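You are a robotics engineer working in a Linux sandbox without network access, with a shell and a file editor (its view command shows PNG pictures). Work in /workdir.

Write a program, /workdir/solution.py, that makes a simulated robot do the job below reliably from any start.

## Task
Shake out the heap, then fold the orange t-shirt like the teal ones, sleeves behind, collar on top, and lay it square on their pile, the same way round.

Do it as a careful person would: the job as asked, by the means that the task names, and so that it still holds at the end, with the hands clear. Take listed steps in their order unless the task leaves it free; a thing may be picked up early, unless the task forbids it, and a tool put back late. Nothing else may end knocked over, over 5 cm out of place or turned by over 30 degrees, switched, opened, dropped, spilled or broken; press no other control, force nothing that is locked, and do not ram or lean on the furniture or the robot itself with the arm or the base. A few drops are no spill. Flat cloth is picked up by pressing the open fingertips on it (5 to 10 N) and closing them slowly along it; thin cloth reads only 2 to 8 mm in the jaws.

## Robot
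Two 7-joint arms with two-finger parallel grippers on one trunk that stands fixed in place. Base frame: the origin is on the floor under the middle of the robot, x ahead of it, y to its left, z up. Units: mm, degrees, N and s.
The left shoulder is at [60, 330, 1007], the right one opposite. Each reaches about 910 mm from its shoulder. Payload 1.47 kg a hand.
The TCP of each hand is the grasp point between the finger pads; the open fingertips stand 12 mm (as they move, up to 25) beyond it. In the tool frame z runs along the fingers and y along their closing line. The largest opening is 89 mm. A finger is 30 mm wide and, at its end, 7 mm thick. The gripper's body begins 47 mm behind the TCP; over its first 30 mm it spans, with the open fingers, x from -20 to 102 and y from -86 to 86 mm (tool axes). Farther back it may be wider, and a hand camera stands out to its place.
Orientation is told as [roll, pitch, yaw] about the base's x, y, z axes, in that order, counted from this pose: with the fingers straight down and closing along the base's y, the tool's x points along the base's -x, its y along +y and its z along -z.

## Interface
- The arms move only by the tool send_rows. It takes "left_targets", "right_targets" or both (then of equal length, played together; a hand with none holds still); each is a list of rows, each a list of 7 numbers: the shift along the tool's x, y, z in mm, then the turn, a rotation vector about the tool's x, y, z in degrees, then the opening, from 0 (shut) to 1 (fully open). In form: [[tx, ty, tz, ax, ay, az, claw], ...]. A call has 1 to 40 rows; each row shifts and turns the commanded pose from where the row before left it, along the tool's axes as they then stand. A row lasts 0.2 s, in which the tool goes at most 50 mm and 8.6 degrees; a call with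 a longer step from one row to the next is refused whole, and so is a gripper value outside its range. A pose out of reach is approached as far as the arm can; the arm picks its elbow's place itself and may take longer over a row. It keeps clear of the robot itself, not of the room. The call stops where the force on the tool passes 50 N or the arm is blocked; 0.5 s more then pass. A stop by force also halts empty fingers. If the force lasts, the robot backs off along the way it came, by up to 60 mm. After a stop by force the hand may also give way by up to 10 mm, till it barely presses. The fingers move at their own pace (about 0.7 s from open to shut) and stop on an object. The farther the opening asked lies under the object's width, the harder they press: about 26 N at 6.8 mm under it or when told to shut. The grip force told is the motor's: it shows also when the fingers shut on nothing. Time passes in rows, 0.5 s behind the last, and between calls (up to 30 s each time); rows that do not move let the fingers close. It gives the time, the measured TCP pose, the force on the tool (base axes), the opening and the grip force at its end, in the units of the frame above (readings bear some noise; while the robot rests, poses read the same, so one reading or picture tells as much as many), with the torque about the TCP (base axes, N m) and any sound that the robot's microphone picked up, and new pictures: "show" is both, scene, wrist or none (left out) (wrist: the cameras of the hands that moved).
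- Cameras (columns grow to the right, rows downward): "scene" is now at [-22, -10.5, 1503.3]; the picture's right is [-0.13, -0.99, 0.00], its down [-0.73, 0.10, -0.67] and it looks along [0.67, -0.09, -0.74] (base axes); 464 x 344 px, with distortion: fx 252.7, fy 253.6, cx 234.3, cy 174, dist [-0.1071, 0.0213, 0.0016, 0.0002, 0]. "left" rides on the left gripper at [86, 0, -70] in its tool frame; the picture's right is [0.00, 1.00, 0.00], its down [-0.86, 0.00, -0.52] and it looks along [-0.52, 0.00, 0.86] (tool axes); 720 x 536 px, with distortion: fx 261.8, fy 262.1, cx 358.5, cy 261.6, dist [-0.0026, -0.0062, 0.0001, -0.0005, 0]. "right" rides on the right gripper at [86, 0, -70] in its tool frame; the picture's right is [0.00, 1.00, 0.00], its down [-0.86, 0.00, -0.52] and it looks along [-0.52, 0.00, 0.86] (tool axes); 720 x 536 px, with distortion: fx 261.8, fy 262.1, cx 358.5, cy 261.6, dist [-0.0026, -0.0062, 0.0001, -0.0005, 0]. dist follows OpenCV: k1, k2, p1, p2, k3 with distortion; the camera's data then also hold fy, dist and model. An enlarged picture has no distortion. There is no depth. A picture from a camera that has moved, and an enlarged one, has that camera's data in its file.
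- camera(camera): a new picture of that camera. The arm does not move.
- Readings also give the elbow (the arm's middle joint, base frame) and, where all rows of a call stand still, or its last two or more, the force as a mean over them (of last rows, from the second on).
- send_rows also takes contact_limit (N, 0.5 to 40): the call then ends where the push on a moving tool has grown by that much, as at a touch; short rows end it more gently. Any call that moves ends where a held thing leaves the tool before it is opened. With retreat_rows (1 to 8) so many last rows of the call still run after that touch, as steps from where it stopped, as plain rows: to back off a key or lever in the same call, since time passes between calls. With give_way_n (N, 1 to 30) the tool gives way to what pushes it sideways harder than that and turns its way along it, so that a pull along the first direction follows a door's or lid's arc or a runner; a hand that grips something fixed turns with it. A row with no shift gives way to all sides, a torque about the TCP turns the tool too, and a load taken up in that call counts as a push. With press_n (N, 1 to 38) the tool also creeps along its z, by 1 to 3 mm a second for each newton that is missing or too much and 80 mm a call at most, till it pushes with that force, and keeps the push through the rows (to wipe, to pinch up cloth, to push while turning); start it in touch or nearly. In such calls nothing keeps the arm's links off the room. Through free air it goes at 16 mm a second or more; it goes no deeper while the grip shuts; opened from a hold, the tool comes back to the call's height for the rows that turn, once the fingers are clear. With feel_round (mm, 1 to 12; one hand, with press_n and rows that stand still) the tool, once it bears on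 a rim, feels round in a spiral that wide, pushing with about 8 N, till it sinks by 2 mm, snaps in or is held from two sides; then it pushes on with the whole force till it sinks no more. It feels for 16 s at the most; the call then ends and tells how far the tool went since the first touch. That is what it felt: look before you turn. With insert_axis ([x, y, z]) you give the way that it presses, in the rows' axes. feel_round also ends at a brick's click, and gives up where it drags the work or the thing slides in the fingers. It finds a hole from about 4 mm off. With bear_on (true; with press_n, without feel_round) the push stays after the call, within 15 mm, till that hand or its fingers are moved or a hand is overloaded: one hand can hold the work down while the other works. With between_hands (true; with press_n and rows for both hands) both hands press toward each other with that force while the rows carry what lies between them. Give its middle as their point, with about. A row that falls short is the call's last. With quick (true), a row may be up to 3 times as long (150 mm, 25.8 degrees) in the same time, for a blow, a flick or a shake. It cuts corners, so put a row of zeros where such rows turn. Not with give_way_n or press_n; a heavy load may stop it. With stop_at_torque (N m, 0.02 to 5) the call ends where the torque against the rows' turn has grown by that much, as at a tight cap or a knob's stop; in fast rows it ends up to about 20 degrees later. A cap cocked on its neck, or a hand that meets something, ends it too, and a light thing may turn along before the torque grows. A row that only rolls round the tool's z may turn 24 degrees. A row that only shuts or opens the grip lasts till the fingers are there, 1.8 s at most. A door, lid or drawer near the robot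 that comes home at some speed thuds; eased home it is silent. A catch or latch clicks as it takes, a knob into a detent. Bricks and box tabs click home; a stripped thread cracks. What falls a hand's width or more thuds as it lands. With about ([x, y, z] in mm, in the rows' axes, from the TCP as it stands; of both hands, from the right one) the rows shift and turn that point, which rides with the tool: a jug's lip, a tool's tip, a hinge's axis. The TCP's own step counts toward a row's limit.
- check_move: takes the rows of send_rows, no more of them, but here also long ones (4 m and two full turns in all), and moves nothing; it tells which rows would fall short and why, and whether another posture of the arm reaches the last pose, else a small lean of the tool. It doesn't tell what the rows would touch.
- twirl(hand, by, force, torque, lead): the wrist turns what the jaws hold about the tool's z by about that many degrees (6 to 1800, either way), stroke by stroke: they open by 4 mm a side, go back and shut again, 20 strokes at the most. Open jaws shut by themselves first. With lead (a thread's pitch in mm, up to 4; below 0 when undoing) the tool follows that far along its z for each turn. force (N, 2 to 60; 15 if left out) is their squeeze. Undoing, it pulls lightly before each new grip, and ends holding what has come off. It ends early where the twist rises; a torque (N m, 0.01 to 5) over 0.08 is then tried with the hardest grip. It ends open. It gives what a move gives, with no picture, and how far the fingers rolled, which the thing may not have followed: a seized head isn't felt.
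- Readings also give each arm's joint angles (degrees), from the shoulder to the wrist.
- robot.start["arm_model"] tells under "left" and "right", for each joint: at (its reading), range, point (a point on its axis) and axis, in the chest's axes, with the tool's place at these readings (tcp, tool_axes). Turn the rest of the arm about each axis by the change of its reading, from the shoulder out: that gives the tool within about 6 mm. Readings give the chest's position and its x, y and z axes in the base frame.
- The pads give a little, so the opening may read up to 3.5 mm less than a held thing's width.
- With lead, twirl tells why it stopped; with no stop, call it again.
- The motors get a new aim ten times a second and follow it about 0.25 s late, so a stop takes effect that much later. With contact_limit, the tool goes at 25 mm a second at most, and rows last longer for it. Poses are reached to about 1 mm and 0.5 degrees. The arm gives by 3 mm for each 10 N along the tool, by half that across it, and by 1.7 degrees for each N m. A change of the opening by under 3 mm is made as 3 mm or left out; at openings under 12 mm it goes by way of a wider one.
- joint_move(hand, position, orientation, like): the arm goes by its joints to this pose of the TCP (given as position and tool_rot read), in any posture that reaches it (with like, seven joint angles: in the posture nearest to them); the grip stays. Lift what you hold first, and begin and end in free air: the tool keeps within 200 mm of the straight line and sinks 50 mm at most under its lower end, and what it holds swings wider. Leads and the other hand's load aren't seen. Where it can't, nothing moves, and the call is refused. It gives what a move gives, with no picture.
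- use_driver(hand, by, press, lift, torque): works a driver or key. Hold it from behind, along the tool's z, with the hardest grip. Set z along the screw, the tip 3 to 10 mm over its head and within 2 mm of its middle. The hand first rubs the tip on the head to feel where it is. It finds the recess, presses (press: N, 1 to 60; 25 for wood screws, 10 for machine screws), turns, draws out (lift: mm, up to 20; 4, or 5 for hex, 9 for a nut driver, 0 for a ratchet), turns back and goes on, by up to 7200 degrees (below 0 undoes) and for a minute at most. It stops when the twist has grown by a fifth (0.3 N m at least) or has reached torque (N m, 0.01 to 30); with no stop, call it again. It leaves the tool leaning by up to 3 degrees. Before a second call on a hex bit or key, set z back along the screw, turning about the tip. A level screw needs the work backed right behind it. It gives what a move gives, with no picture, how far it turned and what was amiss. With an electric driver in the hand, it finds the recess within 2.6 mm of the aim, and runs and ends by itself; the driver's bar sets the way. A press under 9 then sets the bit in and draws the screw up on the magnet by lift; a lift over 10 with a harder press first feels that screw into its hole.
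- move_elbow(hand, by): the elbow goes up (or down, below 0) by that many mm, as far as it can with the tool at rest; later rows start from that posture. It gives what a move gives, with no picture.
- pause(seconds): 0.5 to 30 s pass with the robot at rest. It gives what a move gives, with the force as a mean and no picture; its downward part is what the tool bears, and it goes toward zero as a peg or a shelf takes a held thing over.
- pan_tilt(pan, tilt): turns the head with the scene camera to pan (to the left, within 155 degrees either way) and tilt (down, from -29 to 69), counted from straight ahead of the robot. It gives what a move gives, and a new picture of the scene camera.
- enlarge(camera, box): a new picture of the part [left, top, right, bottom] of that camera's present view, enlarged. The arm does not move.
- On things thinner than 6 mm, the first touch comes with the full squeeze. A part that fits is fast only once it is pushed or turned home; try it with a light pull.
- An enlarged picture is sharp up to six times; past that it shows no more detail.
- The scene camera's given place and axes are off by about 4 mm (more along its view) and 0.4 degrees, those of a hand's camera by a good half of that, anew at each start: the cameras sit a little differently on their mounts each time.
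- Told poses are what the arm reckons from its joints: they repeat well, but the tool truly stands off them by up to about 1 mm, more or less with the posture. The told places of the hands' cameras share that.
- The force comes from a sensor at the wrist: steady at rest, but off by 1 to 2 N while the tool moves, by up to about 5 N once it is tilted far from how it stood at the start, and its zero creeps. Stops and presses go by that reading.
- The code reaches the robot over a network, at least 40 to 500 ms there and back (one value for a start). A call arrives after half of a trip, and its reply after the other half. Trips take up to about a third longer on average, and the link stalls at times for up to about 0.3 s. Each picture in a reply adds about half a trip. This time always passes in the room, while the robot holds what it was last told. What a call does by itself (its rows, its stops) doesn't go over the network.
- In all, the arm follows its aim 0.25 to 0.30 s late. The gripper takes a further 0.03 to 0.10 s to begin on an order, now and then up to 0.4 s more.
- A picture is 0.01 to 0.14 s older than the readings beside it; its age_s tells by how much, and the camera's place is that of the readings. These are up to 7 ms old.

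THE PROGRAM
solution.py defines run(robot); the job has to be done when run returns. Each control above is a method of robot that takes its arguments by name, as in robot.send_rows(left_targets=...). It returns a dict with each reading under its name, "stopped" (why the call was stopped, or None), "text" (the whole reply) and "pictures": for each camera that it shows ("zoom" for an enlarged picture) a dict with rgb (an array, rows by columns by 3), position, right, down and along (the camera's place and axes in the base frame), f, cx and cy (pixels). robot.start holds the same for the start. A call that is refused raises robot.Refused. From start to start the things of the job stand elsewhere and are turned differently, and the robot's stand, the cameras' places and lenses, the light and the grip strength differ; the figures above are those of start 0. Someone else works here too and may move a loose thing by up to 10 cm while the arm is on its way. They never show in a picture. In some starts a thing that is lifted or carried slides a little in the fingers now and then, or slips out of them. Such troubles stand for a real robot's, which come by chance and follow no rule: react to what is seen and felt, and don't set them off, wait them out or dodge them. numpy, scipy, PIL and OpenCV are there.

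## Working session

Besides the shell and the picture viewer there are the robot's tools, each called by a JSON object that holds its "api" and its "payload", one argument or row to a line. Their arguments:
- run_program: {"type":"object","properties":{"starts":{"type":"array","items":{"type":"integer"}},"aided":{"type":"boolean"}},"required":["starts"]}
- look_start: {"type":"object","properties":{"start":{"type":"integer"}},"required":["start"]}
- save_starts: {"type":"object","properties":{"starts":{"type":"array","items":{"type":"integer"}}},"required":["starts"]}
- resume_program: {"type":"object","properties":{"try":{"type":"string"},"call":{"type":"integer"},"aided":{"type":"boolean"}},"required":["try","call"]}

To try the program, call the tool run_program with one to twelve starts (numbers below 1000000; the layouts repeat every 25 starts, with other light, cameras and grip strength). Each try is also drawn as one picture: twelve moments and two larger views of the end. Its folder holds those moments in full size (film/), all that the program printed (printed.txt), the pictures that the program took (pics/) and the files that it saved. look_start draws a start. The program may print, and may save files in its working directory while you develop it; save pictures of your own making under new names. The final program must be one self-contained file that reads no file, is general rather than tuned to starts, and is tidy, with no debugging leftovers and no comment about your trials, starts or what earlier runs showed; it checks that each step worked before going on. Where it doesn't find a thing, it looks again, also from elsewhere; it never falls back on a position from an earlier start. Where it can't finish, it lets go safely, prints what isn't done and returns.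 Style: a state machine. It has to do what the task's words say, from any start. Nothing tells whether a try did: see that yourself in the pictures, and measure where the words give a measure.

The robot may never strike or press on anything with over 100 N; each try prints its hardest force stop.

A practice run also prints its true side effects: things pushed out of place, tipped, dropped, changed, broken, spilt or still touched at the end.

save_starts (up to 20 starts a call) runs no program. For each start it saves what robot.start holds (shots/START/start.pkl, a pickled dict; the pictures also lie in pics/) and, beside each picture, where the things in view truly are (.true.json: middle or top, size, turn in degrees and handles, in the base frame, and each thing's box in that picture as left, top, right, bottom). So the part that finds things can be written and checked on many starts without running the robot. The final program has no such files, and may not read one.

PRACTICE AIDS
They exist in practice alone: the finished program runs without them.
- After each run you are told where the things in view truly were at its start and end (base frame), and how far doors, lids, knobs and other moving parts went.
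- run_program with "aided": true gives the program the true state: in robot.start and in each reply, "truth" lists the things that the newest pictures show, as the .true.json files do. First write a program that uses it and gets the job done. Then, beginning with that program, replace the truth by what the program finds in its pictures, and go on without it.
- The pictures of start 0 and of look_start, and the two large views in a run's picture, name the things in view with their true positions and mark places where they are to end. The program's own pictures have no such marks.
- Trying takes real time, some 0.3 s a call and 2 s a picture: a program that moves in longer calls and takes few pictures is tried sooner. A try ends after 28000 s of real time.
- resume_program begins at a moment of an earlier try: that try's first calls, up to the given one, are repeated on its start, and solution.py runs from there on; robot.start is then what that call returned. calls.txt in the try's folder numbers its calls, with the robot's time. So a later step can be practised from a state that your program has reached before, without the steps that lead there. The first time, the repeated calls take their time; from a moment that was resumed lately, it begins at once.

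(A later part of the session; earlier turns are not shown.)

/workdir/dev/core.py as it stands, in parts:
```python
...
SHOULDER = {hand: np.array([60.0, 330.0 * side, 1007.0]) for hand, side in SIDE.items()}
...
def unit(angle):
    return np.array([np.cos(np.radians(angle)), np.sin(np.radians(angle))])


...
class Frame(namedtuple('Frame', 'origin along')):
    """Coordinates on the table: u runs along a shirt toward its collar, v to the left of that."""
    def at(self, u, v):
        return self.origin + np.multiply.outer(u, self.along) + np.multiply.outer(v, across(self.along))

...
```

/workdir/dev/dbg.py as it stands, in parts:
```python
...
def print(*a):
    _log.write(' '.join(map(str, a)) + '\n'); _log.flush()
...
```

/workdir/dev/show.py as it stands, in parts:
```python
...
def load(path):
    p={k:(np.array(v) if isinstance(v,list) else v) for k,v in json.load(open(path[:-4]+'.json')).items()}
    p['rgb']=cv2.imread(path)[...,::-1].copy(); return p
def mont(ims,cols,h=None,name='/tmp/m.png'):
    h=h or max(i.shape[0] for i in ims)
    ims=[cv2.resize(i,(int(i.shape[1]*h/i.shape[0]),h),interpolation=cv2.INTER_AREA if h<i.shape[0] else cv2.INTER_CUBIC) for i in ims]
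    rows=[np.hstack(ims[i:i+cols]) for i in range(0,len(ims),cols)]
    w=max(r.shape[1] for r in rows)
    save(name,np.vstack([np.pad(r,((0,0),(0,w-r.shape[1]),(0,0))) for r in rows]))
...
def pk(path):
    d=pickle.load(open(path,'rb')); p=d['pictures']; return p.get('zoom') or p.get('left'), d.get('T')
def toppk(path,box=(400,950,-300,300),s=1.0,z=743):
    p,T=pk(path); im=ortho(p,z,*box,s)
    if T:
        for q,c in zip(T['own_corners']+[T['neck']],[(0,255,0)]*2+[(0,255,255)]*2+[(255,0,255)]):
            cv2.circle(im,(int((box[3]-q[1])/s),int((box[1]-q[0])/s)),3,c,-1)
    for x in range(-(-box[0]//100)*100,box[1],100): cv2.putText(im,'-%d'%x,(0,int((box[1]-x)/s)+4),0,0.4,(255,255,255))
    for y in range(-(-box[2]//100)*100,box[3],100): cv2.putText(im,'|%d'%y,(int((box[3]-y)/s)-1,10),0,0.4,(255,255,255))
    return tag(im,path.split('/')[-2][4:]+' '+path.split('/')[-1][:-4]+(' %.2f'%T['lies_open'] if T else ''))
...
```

View /tmp/m.png

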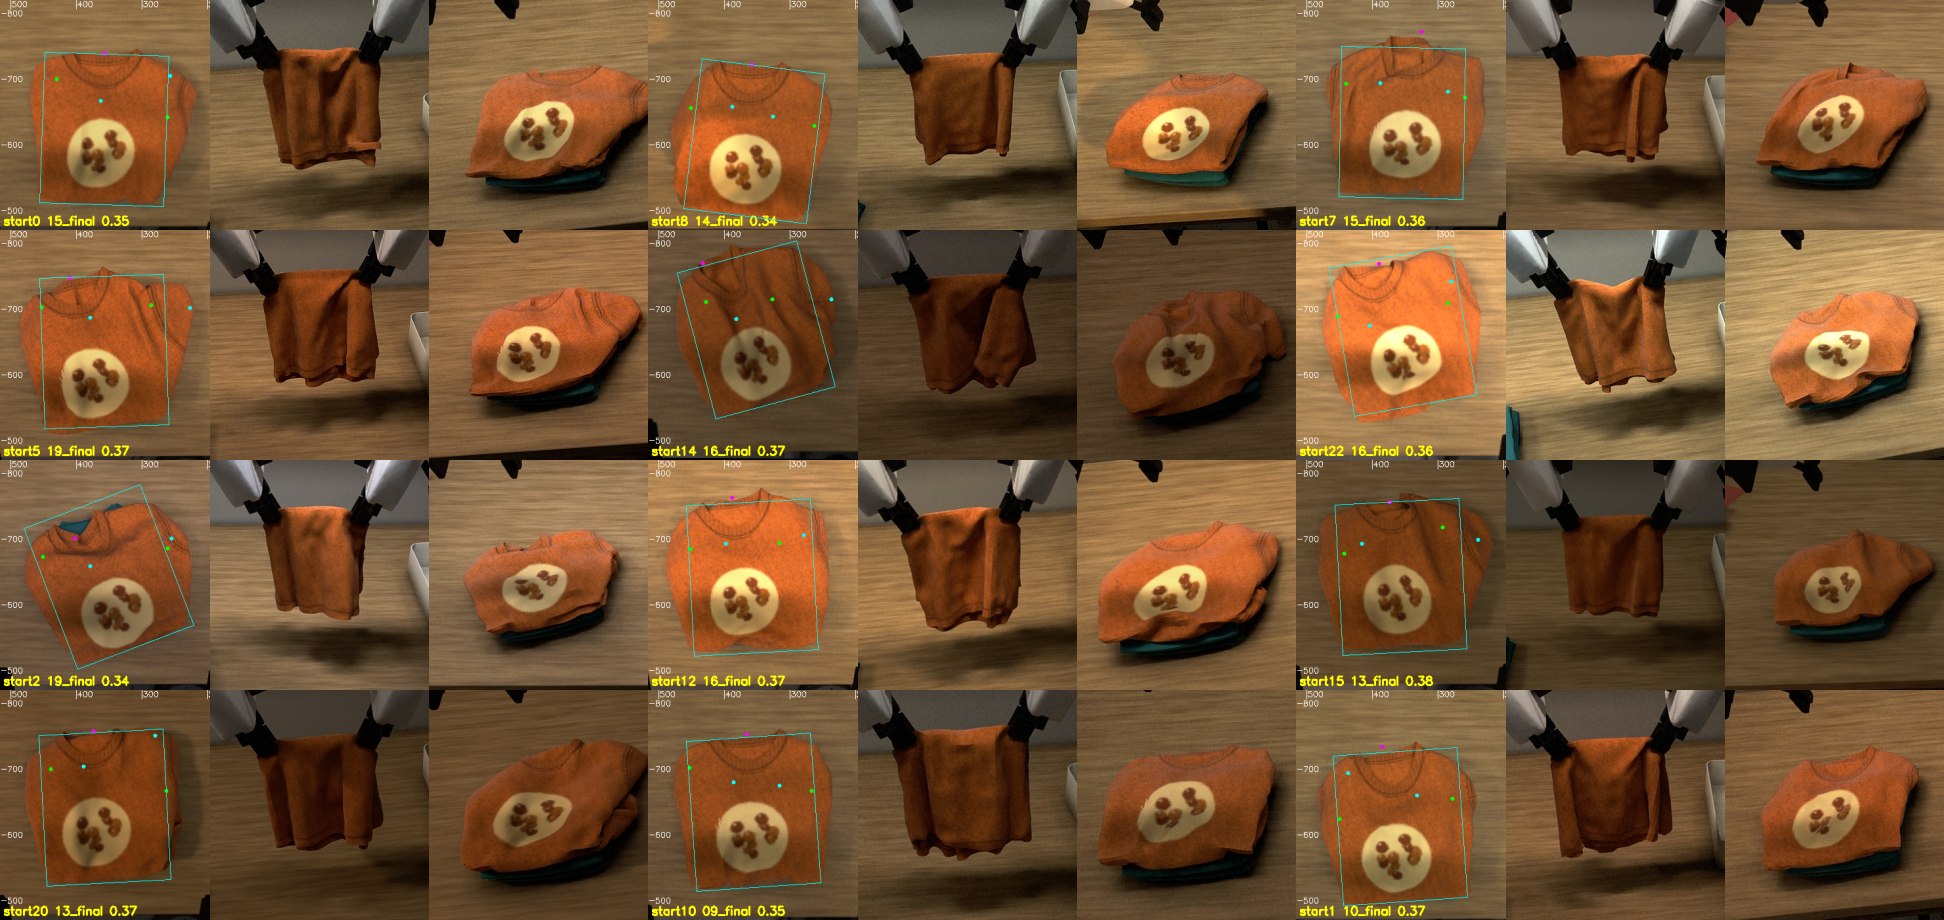

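```bash
cd /workdir/dev; python3 -c "
from show import *
ims=[]
for s in [0,8,7,14,22,2,12,15,20,10,1]:
    fs=sorted(glob.glob(f'/workdir/runs/013_start{s}/*_tuck.pkl'))
    ims.append(toppk(fs[-1],(430,910,-150,150)))
    t=sorted(glob.glob(f'/workdir/runs/013_start{s}/*_trial.pkl')+glob.glob(f'/workdir/runs/013_start{s}/*_oblique.pkl'))
    r=pk(t[0])[0]['rgb']; w=r.shape[1]; ims.append(np.ascontiguousarray(r[:,w//12:w-w//12]))
mont(ims,6,360)"; cd ..; for s in 0 8 7 14 22 2 12 15 20 10 1; do grep -h strip runs/013_start$s/log.txt | tail -1; done
```

```text
   strip [-104, -95, -94, -93, -94, -93, -95, -95, -95, -96, -98, -99, -101] [113, 99, 93, 92, 94, 93, 90, 88, 88, 87, 89, 91, 98]
   strip [-98, -100, -99, -98, -98, -98, -98, -96, -96, -96, -97, -96, -95] [98, 100, 100, 96, 93, 91, 91, 89, 90, 91, 91, 92, 94]
   strip [-88, -88, -89, -90, -91, -93, -93, -94, -93, -94, -98, -106, -105] [94, 92, 89, 88, 89, 91, 94, 96, 96, 98, 100, 109, 104]
   strip [-99, -95, -93, -94, -96, -98, -99, -102, -102, -102, -103, -104, -105] [97, 96, 95, 92, 90, 89, 87, 85, 84, 85, 85, 86, 92]
   strip [-95, -94, -95, -94, -91, -91, -91, -91, -88, -88, -92, -100, -101] [93, 96, 96, 94, 92, 90, 90, 88, 89, 89, 89, 90, 94]
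   strip [-94, -92, -90, -89, -90, -91, -93, -94, -93, -93, -94, -97, -99] [102, 91, 89, 89, 91, 91, 90, 89, 89, 90, 92, 92, 93]
   strip [-98, -94, -94, -97, -95, -93, -93, -93, -92, -93, -96, -99, -97] [92, 94, 97, 95, 94, 94, 94, 92, 93, 94, 97, 97, 99]
   strip [-98, -98, -98, -98, -99, -97, -97, -96, -94, -94, -93, -94, -92] [96, 99, 100, 99, 97, 94, 93, 92, 91, 91, 93, 94, 95]
   strip [-96, -97, -96, -94, -92, -92, -92, -92, -91, -92, -95, -97, -98] [98, 96, 95, 95, 93, 91, 90, 88, 88, 89, 90, 92, 94]
   strip [-99, -96, -95, -95, -96, -98, -99, -100, -100, -102, -103, -104, -106] [93, 95, 95, 96, 98, 97, 95, 94, 93, 93, 94, 92, 92]
   strip [-94, -92, -92, -93, -95, -97, -99, -101, -102, -104, -106, -107, -108] [95, 93, 92, 92, 92, 91, 89, 89, 89, 90, 91, 92, 94]
```

View /tmp/m.png

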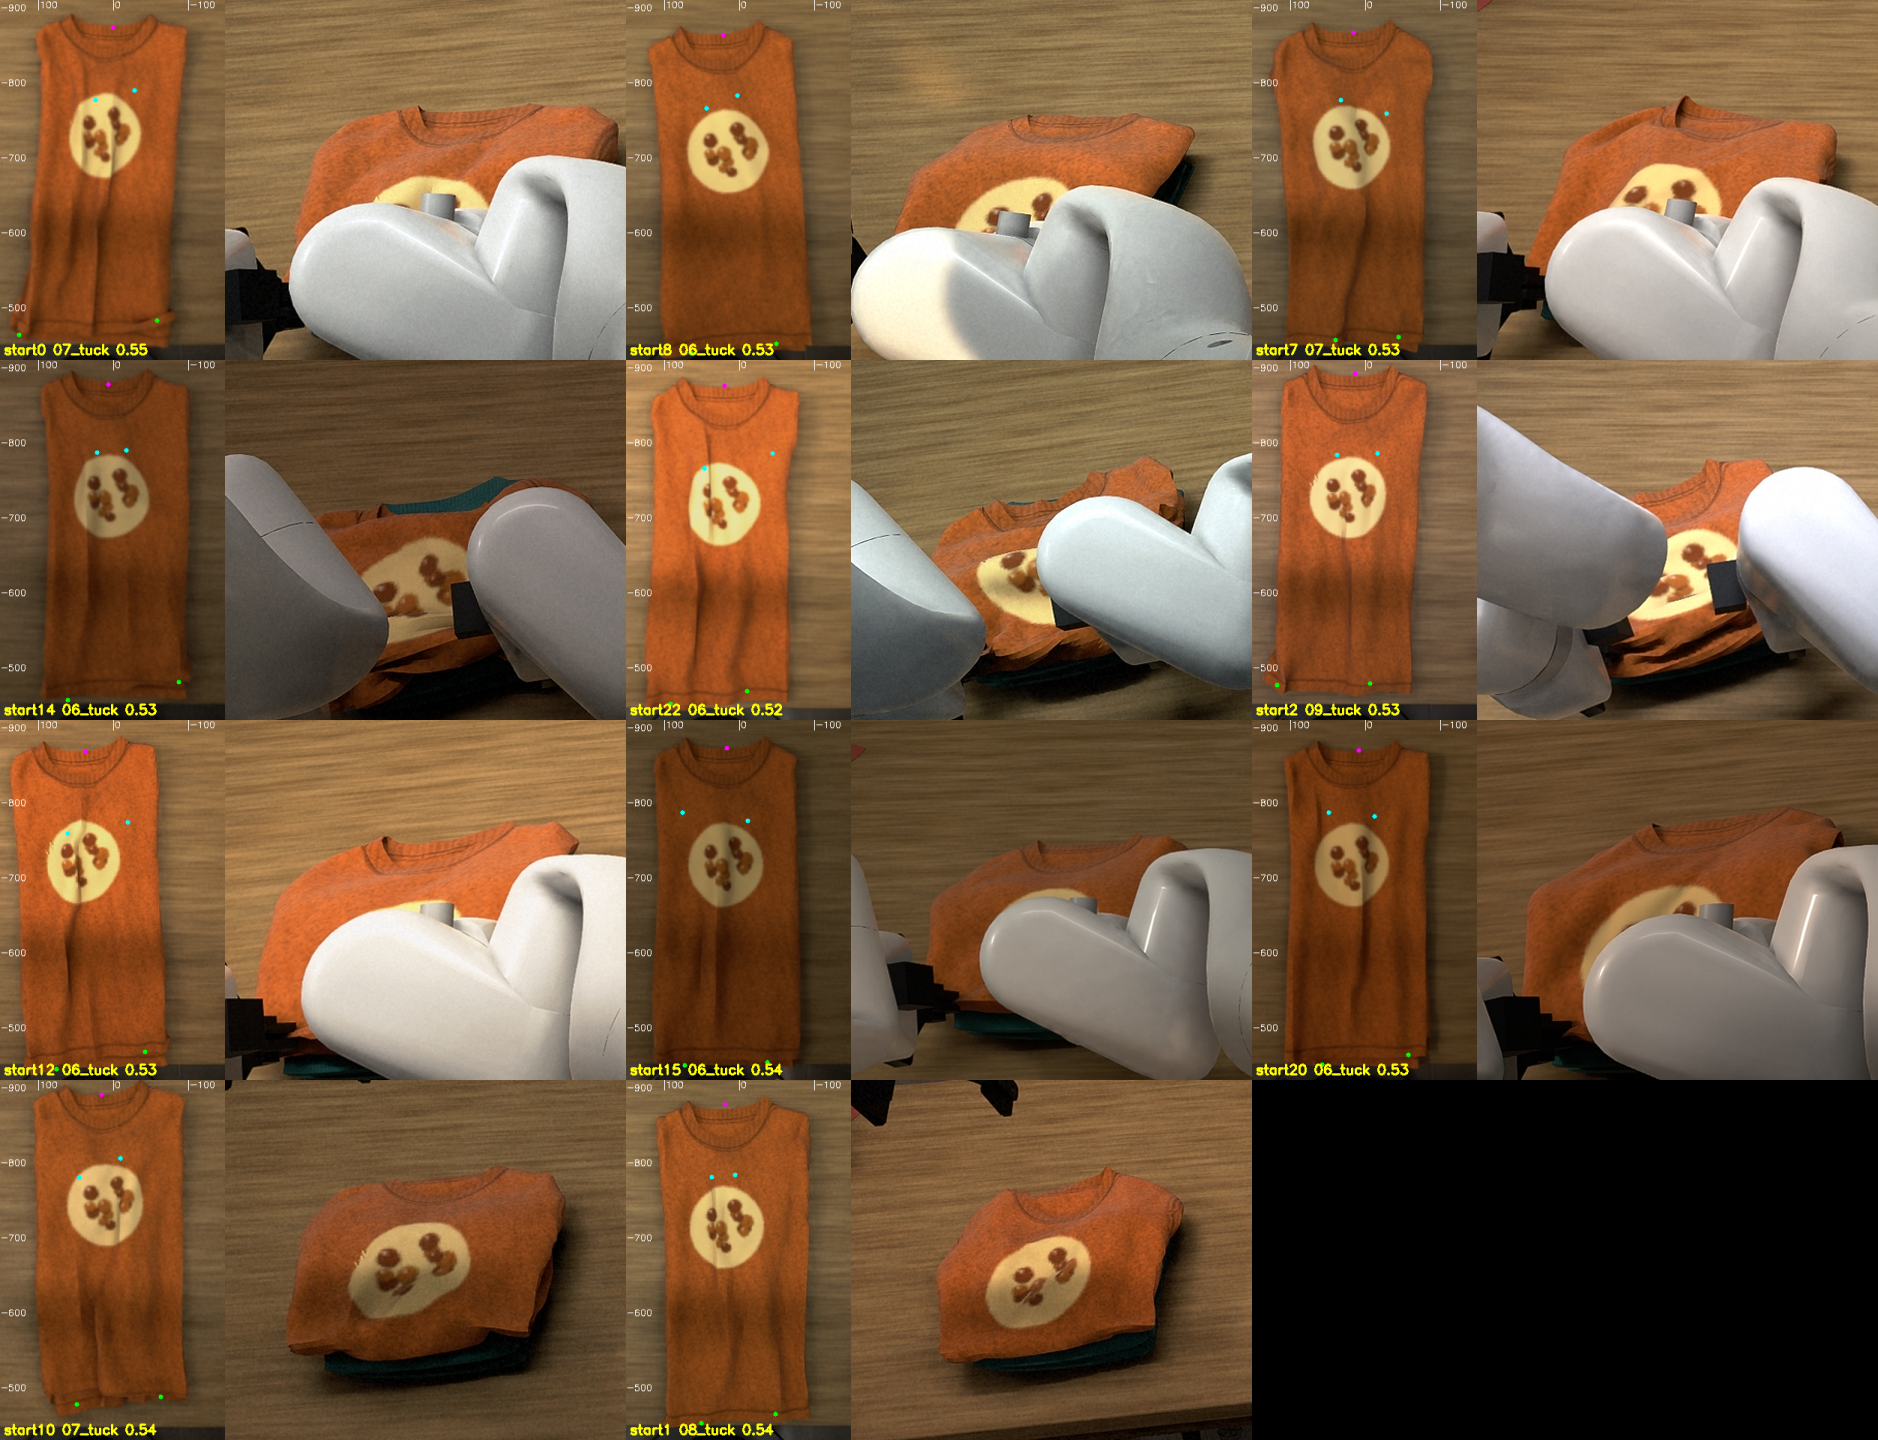

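```bash
cd /workdir/dev; python3 -c "
from show import *
ims=[]
for s in [0,7,14,22,12,20,10,5]:
    fs=sorted(glob.glob(f'/workdir/runs/013_start{s}/*_spread.pkl'))[-1:]+sorted(glob.glob(f'/workdir/runs/013_start{s}/*_tuck.pkl'))[:2]
    for f,b in zip(fs,((430,910,-260,280),(430,910,-150,280),(430,910,-150,150))): ims.append(toppk(f,b))
mont(ims,6,360)"
```

```text
(no output)
```

View /tmp/m.png

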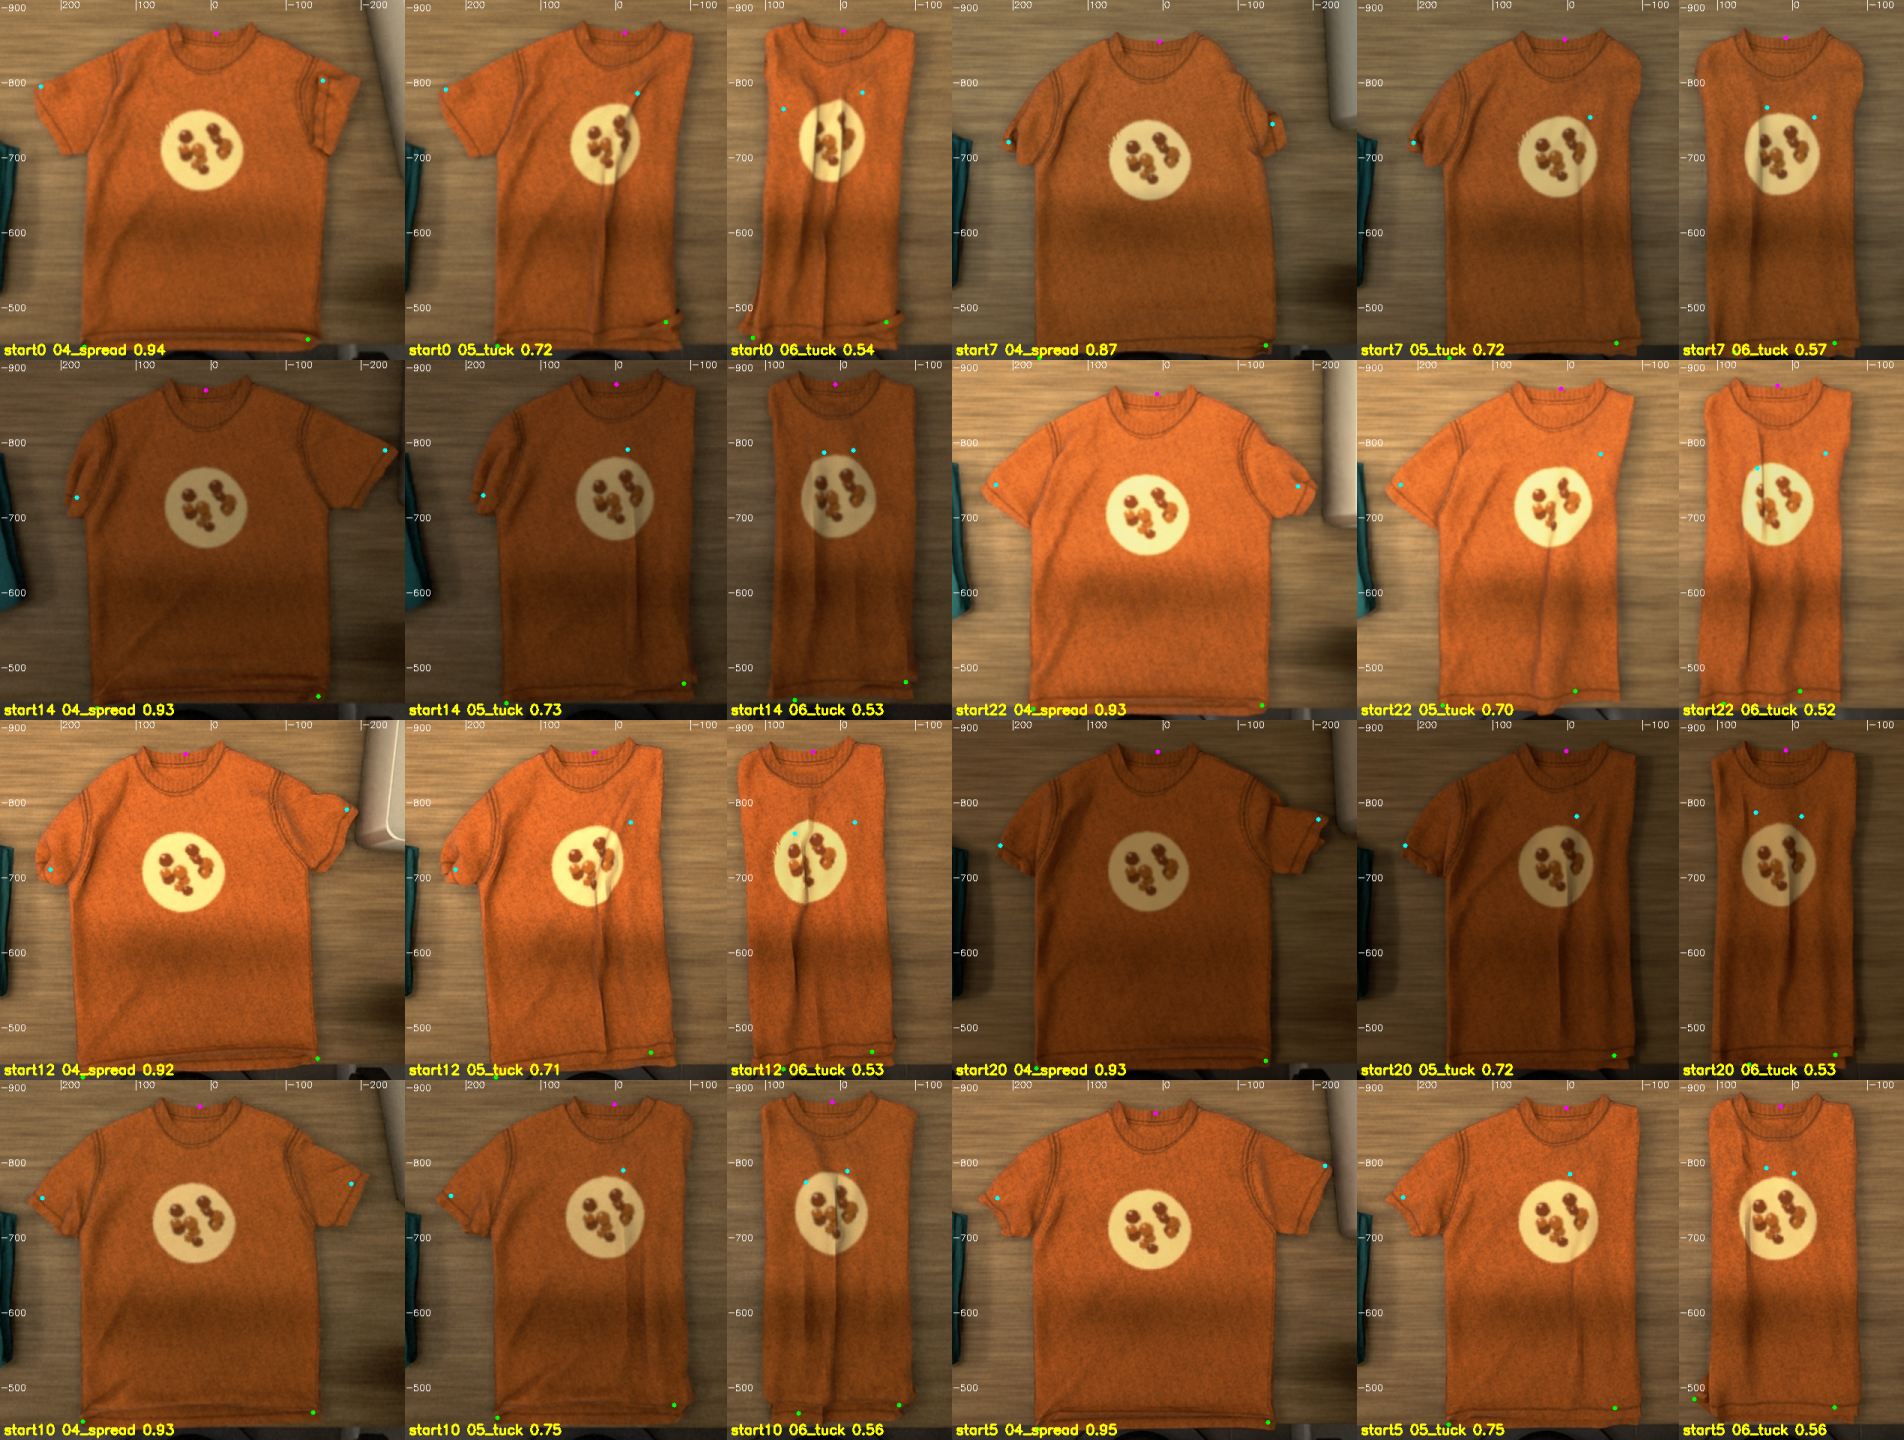

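```bash
cd /workdir/dev; python3 -c "
from show import *
ims=[]
for s in [10,1,8,20,0,12]:
    t=sorted(glob.glob(f'/workdir/runs/013_start{s}/*_oblique.pkl'))
    r=pk(t[0])[0]['rgb']; h,w=r.shape[:2]; ims.append(np.ascontiguousarray(r[h//5:,w//8:w-w//8]))
fs=sorted(glob.glob('/workdir/runs/013_start5/*_tuck.pkl')+glob.glob('/workdir/runs/013_start5/*_recover.pkl'))
for f in fs: ims.append(toppk(f,(430,910,-150,150)))
a=[cv2.resize(i,(int(i.shape[1]*420/i.shape[0]),420)) for i in ims]
mont([np.hstack(a[:3]),np.hstack(a[3:6]),np.hstack(a[6:13])],1,420)"; cd ..; grep -v '^     T' runs/013_start5/log.txt | sed -n '/== tuck/,$p' | cut -c1-220 | sed -n 28,75p
```

```text
   strip [-99, -100, -99, -98, -98, -98, -99, -99, -97, -99, -101, -102, -100] [120, 109, 99, 97, 96, 95, 94, 94, 94, 92, 92, 94, 96]
== tuck table 740.2006473086051
#61 take<tuck t=150.8 w=652 l [596, 110, 805] op31.7 F[0.0, 0.3, -0.2] e278 | r [489, 107, 815] op29.9 F[0.5, -1.2, -0.1] e-226
   still [597.05 109.77] 0.89 0.0
   still [488.47 107.15] 0.69 0.03
#62 pinch<take<tuck t=154.1 w=662 l [598, 110, 749] op31.7 F[0.1, 0.3, 0.3] e272 | r [487, 108, 758] op29.9 F[0.6, -1.2, -0.2] e-206
#63 pinch<take<tuck t=155.4 w=669 l [598, 109, 743] op31.7 F[-0.9, 0.4, 5.1] e271 | r [492, 108, 751] op29.9 F[-0.1, -1.1, 2.4] e-203
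#64 pinch<take<tuck t=156.7 w=678 l [599, 108, 743] op32.0 F[-1.4, -0.1, 6.5] e271 | r [493, 109, 751] op30.4 F[-1.1, -1.9, 6.6] e-203
#65 pinch<take<tuck t=158.4 w=690 l [599, 103, 742] op2.3 F[-0.3, 1.7, 7.0] e268 | r [496, 103, 751] op3.6 F[-0.1, -0.2, 7.0] e-206
#66 tuck t=163.3 w=729 l [601, 97, 745] op2.3 F[-0.1, 0.0, 0.1] e265 | r [493, 97, 752] op3.6 F[0.7, -1.4, 0.7] e-209
#67 release<tuck t=166.3 w=744 l [600, 118, 834] op26.5 F[0.1, 0.2, 0.1] e281 | r [492, 116, 842] op26.5 F[0.5, -1.2, -0.2] e-227
== look table 740.2006473086051
#68 pictures_from<pictures_from<look t=169.3 w=749 l [610, 50, 1150] op88.4 F[-0.1, 0.0, 0.4] e267 | r [531, -210, 910] op34.1 F[0.1, 0.0, 0.1] e-313
   find_front Frame(origin=array([716.21,  22.31]), along=array([1.  , 0.06]))
   strip [-94, -97, -99, -100, -101, -104, -106, -108, -108, -109, -112, -112, -109] [109, 116, 101, 95, 89, 86, 76, 64, 65, 68, 77, 87, 87]
== tuck table 740.2006473086051
#70 take<tuck t=174.7 w=756 l [522, -89, 815] op31.2 F[0.0, 0.0, 0.1] e215 | r [866, -67, 811] op30.7 F[0.6, -1.4, 0.0] e-227
   still [867.5  -67.94] 0.7 0.05
   still [522.18 -89.49] 0.72 0.02
#71 pinch<take<tuck t=177.9 w=767 l [521, -91, 757] op31.2 F[0.0, 0.1, 0.1] e194 | r [868, -69, 758] op31.2 F[0.5, -1.3, -0.1] e-225
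#72 pinch<take<tuck t=179.2 w=775 l [527, -91, 751] op31.2 F[-0.8, -0.1, 2.1] e192 | r [874, -68, 752] op31.2 F[0.1, -1.3, 0.8] e-226
#73 pinch<take<tuck t=180.5 w=784 l [528, -91, 751] op31.7 F[-2.1, 0.2, 7.1] e191 | r [877, -67, 751] op31.2 F[-0.7, -1.8, 4.4] e-227
#74 pinch<take<tuck t=182.2 w=796 l [530, -84, 751] op0.0 F[0.2, -1.5, 6.2] e194 | r [880, -61, 751] op3.6 F[-0.9, -2.5, 6.6] e-226
tuck: no cloth in the left hand
== recover table 740.2006473086051
#75 recover t=183.5 w=806 l [529, -83, 833] op35.6 F[-0.2, 0.0, 0.0] e221 | r [880, -61, 751] op3.6 F[-0.7, -2.5, 6.6] e-226
  !! ['left hand out of reach, approached as far as the arm can: row 3 (row 3: the arm would meet the other arm; short by 34.0 mm and 0.0 degrees)']
#76 recover t=184.4 w=811 l [529, -83, 832] op35.6 F[-0.2, -0.1, 0.0] e221 | r [880, -61, 751] op3.6 F[-0.6, -2.7, 6.7] e-226
  !! ['left hand out of reach, approached as far as the arm can: row 1 (row 1: the arm would meet the other arm; short by 38.0 mm and 0.0 degrees)']
#77 recover t=187.4 w=832 l [531, 210, 909] op35.6 F[-0.1, 0.2, 0.1] e318 | r [880, -61, 751] op3.6 F[0.0, -2.2, 6.4] e-226
#78 recover t=188.3 w=838 l [531, 210, 909] op35.6 F[-0.2, 0.2, 0.0] e318 | r [878, -61, 753] op3.6 F[0.6, -1.1, 1.8] e-218
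#79 release<recover t=190.2 w=850 l [531, 210, 909] op35.6 F[-0.1, 0.1, 0.0] e318 | r [869, -61, 841] op40.0 F[0.7, -1.4, -0.2] e-219
== look table 740.2006473086051
#80 pictures_from<pictures_from<look t=192.7 w=854 l [610, 51, 1150] op88.9 F[0.3, 0.1, -0.2] e275 | r [530, -210, 908] op36.9 F[-0.7, 0.8, -0.4] e-313
   find_front Frame(origin=array([724.22,  18.93]), along=array([1.  , 0.07]))
   strip [-95, -98, -99, -99, -101, -103, -104, -105, -105, -106, -108, -107, -104] [115, 117, 100, 96, 91, 89, 78, 68, 69, 70, 77, 85, 87]
== tuck table 740.2006473086051
#82 take<tuck t=198.2 w=863 l [522, -94, 817] op30.7 F[0.0, 0.0, -0.1] e222 | r [871, -71, 818] op30.7 F[0.6, -1.5, 0.0] e-229
   still [869.93 -70.83] 0.63 0.02
   still [522.88 -94.59] 0.72 0.0
#83 pinch<take<tuck t=200.5 w=869 l [522, -95, 756] op30.7 F[-0.4, 0.0, -0.3] e206 | r [871, -70, 758] op30.7 F[0.4, -1.5, -0.2] e-224
#84 pinch<take<tuck t=201.8 w=878 l [527, -96, 752] op30.7 F[-1.0, 0.0, 3.1] e204 | r [877, -69, 751] op30.7 F[0.0, -1.2, 1.4] e-226
#85 pinch<take<tuck t=203.1 w=889 l [529, -96, 752] op31.2 F[-1.7, 0.3, 6.1] e203 | r [880, -69, 751] op31.2 F[-0.9, -1.1, 4.9] e-227
#86 pinch<take<tuck t=204.8 w=912 l [530, -90, 751] op0.0 F[0.1, -0.4, 6.4] e206 | r [883, -63, 751] op5.7 F[-0.5, -2.4, 5.9] e-226
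tuck: no cloth in the left hand
== recover table 740.2006473086051
#87 recover t=206.3 w=940 l [530, -88, 826] op35.6 F[-0.1, 0.0, -0.2] e229 | r [883, -63, 751] op5.7 F[-0.3, -2.4, 5.9] e-226
  !! ['left hand out of reach, approached as far as the arm can: row 3 (row 3: the arm would meet the other arm; short by 40.0 mm and 0.0 degrees)']
```

View /tmp/m.png

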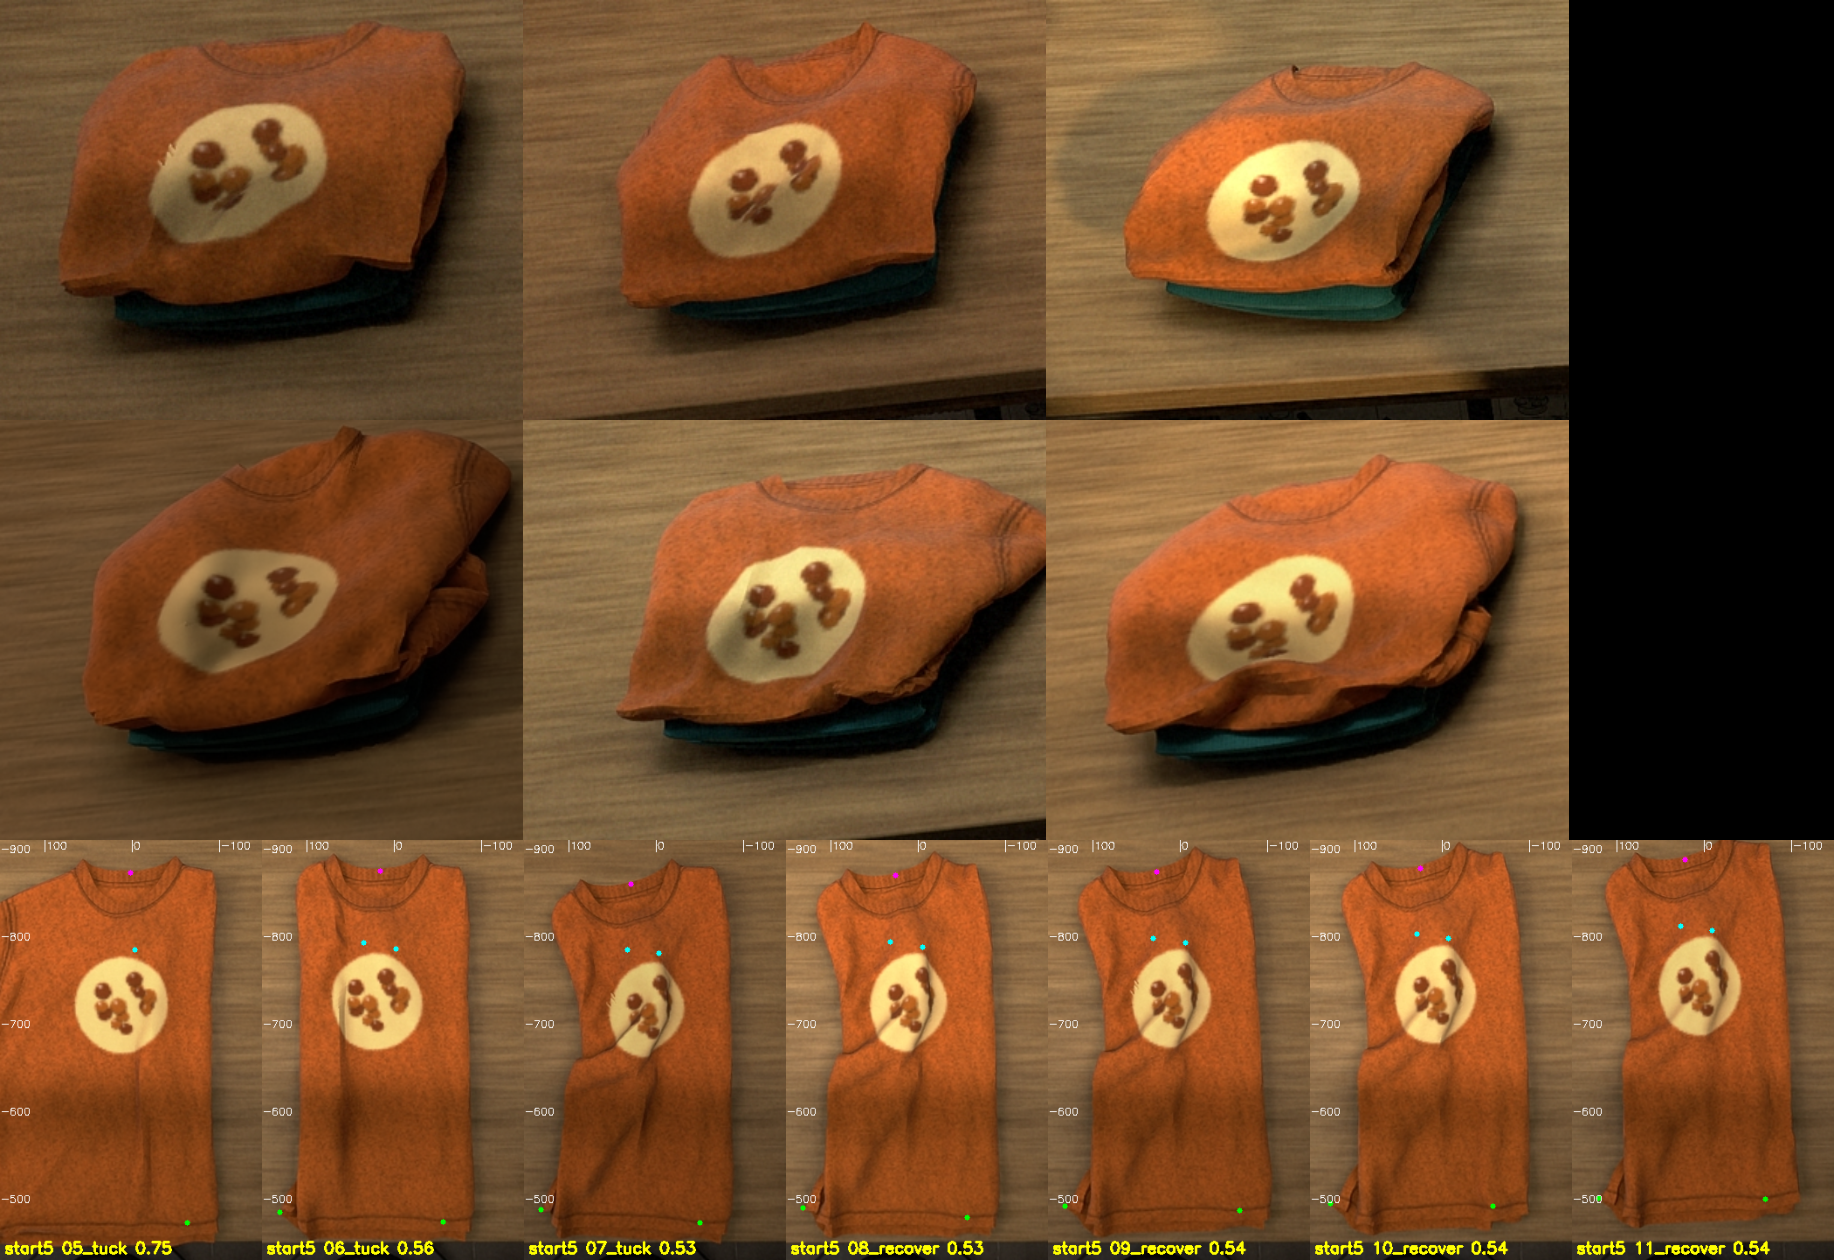

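```bash
cd /workdir; for s in 0 5 22 20 10 8 7 14 2 12 15 1; do echo -n "$s: "; grep -h 'lift_and_shake<spread' runs/013_start$s/log.txt | awk '{printf "%s/%s ", $9, $19}' | tr -d 'op'; grep -h 'lift_and_shake<spread' runs/013_start$s/log.txt | sed -n 2p | cut -c1-170; done; ls shots | head -30; cat > /tmp/r.py <<'E'
import json,glob,numpy as np,sys
sys.path.insert(0,'/workdir/dev')
from core import *
out=[]
for s in range(25):
    P=None
    for f in glob.glob(f'/workdir/shots/{s}/pics/*.true.json')+glob.glob(f'/workdir/shots/{s}/*.true.json'):
        d=json.load(open(f)); d=d if isinstance(d,list) else d.get('things',d)
        for t in d:
            if 'teal' in t['name'] and t['centre'][2]>765: P=t
    if not P: continue
    fr=Frame(np.array(P['centre'][:2]),unit(P['yaw']+90)); r=[]
    for R in (905,912):
        u=150
        while np.linalg.norm(np.r_[fr.at(u,-78),1030]-SHOULDER['right'])>R: u-=1
        r.append(u)
    out.append((s,P['centre'][:2],P['yaw']+90,r))
for o in sorted(out,key=lambda o:o[3]): print(o)
E
python3 /tmp/r.py
```

```text
0: 2.3/2.3 2.3/2.3 2.3/2.3 2.3/2.3 #33 lift_and_shake<spread t=76.3 w=344 l [621, 141, 1196] op2.3 F[-0.2, -1.8, 0.1] e282 | r [617, -140, 1195] op2.3 F[0.1, 1.5, -0.5] e-299
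5: 2.3/2.1 2.3/2.1 2.3/2.1 2.3/2.1 #34 lift_and_shake<spread t=80.2 w=398 l [618, 144, 1195] op2.3 F[-0.1, -1.9, -0.1] e290 | r [618, -144, 1196] op2.1 F[0.2, 1.0, -0.7] e-303
22: 2.8/2.8 2.8/2.8 2.8/2.8 2.8/2.8 #34 lift_and_shake<spread t=77.7 w=364 l [620, 136, 1194] op2.8 F[0.0, -1.4, -0.2] e283 | r [617, -138, 1195] op2.8 F[0.1, 2.0, -0.8] e-302
20: 2.4/2.9 2.4/2.9 2.4/2.9 2.4/2.9 #33 lift_and_shake<spread t=80.9 w=380 l [617, 136, 1194] op2.4 F[-0.1, -2.1, -0.3] e287 | r [617, -136, 1195] op2.9 F[1.5, 2.4, 0.4] e-298
10: 2.0/1.6 2.0/1.6 2.0/1.6 2.0/1.6 #33 lift_and_shake<spread t=73.6 w=369 l [618, 144, 1193] op2.0 F[-0.4, -0.5, -0.3] e282 | r [620, -144, 1194] op1.6 F[-0.7, 1.0, -0.2] e-305
8: 2.8/2.8 2.8/2.8 2.8/2.8 2.8/2.8 #33 lift_and_shake<spread t=76.5 w=368 l [619, 141, 1194] op2.8 F[-0.2, -1.2, 0.1] e284 | r [618, -142, 1193] op2.8 F[0.1, 1.6, -0.2] e-303
7: 2.7/3.2 2.7/3.2 2.7/2.7 2.7/3.2 #33 lift_and_shake<spread t=73.9 w=345 l [623, 138, 1195] op2.7 F[0.0, -1.6, -0.2] e280 | r [617, -142, 1194] op3.2 F[0.4, 1.7, -0.1] e-304
14: 2.9/2.4 2.9/2.4 2.9/2.4 2.9/2.4 #35 lift_and_shake<spread t=84.6 w=506 l [619, 133, 1195] op2.9 F[0.1, -1.1, 0.1] e279 | r [620, -133, 1194] op2.4 F[0.6, 0.8, -0.5] e-298
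2: 2.9/2.3 2.9/2.3 2.9/2.3 2.9/2.3 2.9/2.9 2.9/2.9 2.9/2.9 2.9/2.9 #33 lift_and_shake<spread t=77.7 w=415 l [618, 145, 1193] op2.9 F[0.1, -1.7, -0.1] e283 | r [618, -144, 1193] op2.3 F[0.1, 2.6, -0.1] e-304
12: 2.9/2.5 2.9/2.5 2.9/2.5 2.9/2.5 #33 lift_and_shake<spread t=73.6 w=369 l [618, 145, 1195] op2.9 F[0.0, -0.9, -0.4] e287 | r [617, -144, 1194] op2.5 F[-0.1, 1.3, -0.5] e-304
15: 2.3/2.8 2.3/2.8 2.3/2.8 2.3/2.8 #33 lift_and_shake<spread t=74.2 w=360 l [618, 139, 1192] op2.3 F[0.3, -1.7, -0.2] e283 | r [619, -140, 1193] op2.8 F[-0.1, 1.5, -0.3] e-303
1: 2.9/2.5 2.9/2.5 2.9/2.5 2.9/2.5 2.9/3.2 2.9/3.2 2.9/3.2 3.2/3.2 #30 lift_and_shake<spread t=77.0 w=396 l [618, 149, 1194] op2.9 F[-0.1, -1.9, -0.3] e289 | r [619, -150, 1195] op2.5 F[-0.6, 1.7, -0.2] e-303
0
1
10
11
12
13
14
15
16
17
18
19
2
20
21
22
23
24
3
4
5
6
7
8
9
(22, [666.0, 352.0], 10.0, [46, 54])
(2, [643.0, 349.0], 21.0, [47, 55])
(13, [655.0, 352.0], 4.0, [68, 77])
(12, [642.0, 356.0], 3.0, [80, 89])
(15, [642.0, 355.0], 3.0, [80, 89])
(16, [642.0, 356.0], 3.0, [80, 89])
(20, [642.0, 355.0], 3.0, [80, 89])
(21, [642.0, 356.0], 3.0, [80, 89])
(11, [645.0, 353.0], 1.0, [84, 94])
(5, [635.0, 356.0], 2.0, [89, 98])
(24, [634.0, 353.0], 1.0, [95, 105])
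(6, [639.0, 356.0], -2.0, [96, 106])
(9, [633.0, 357.0], -2.0, [102, 111])
(7, [633.0, 353.0], -1.0, [102, 112])
(0, [623.0, 356.0], -2.0, [113, 122])
(8, [605.0, 353.0], -7.0, [150, 150])
```

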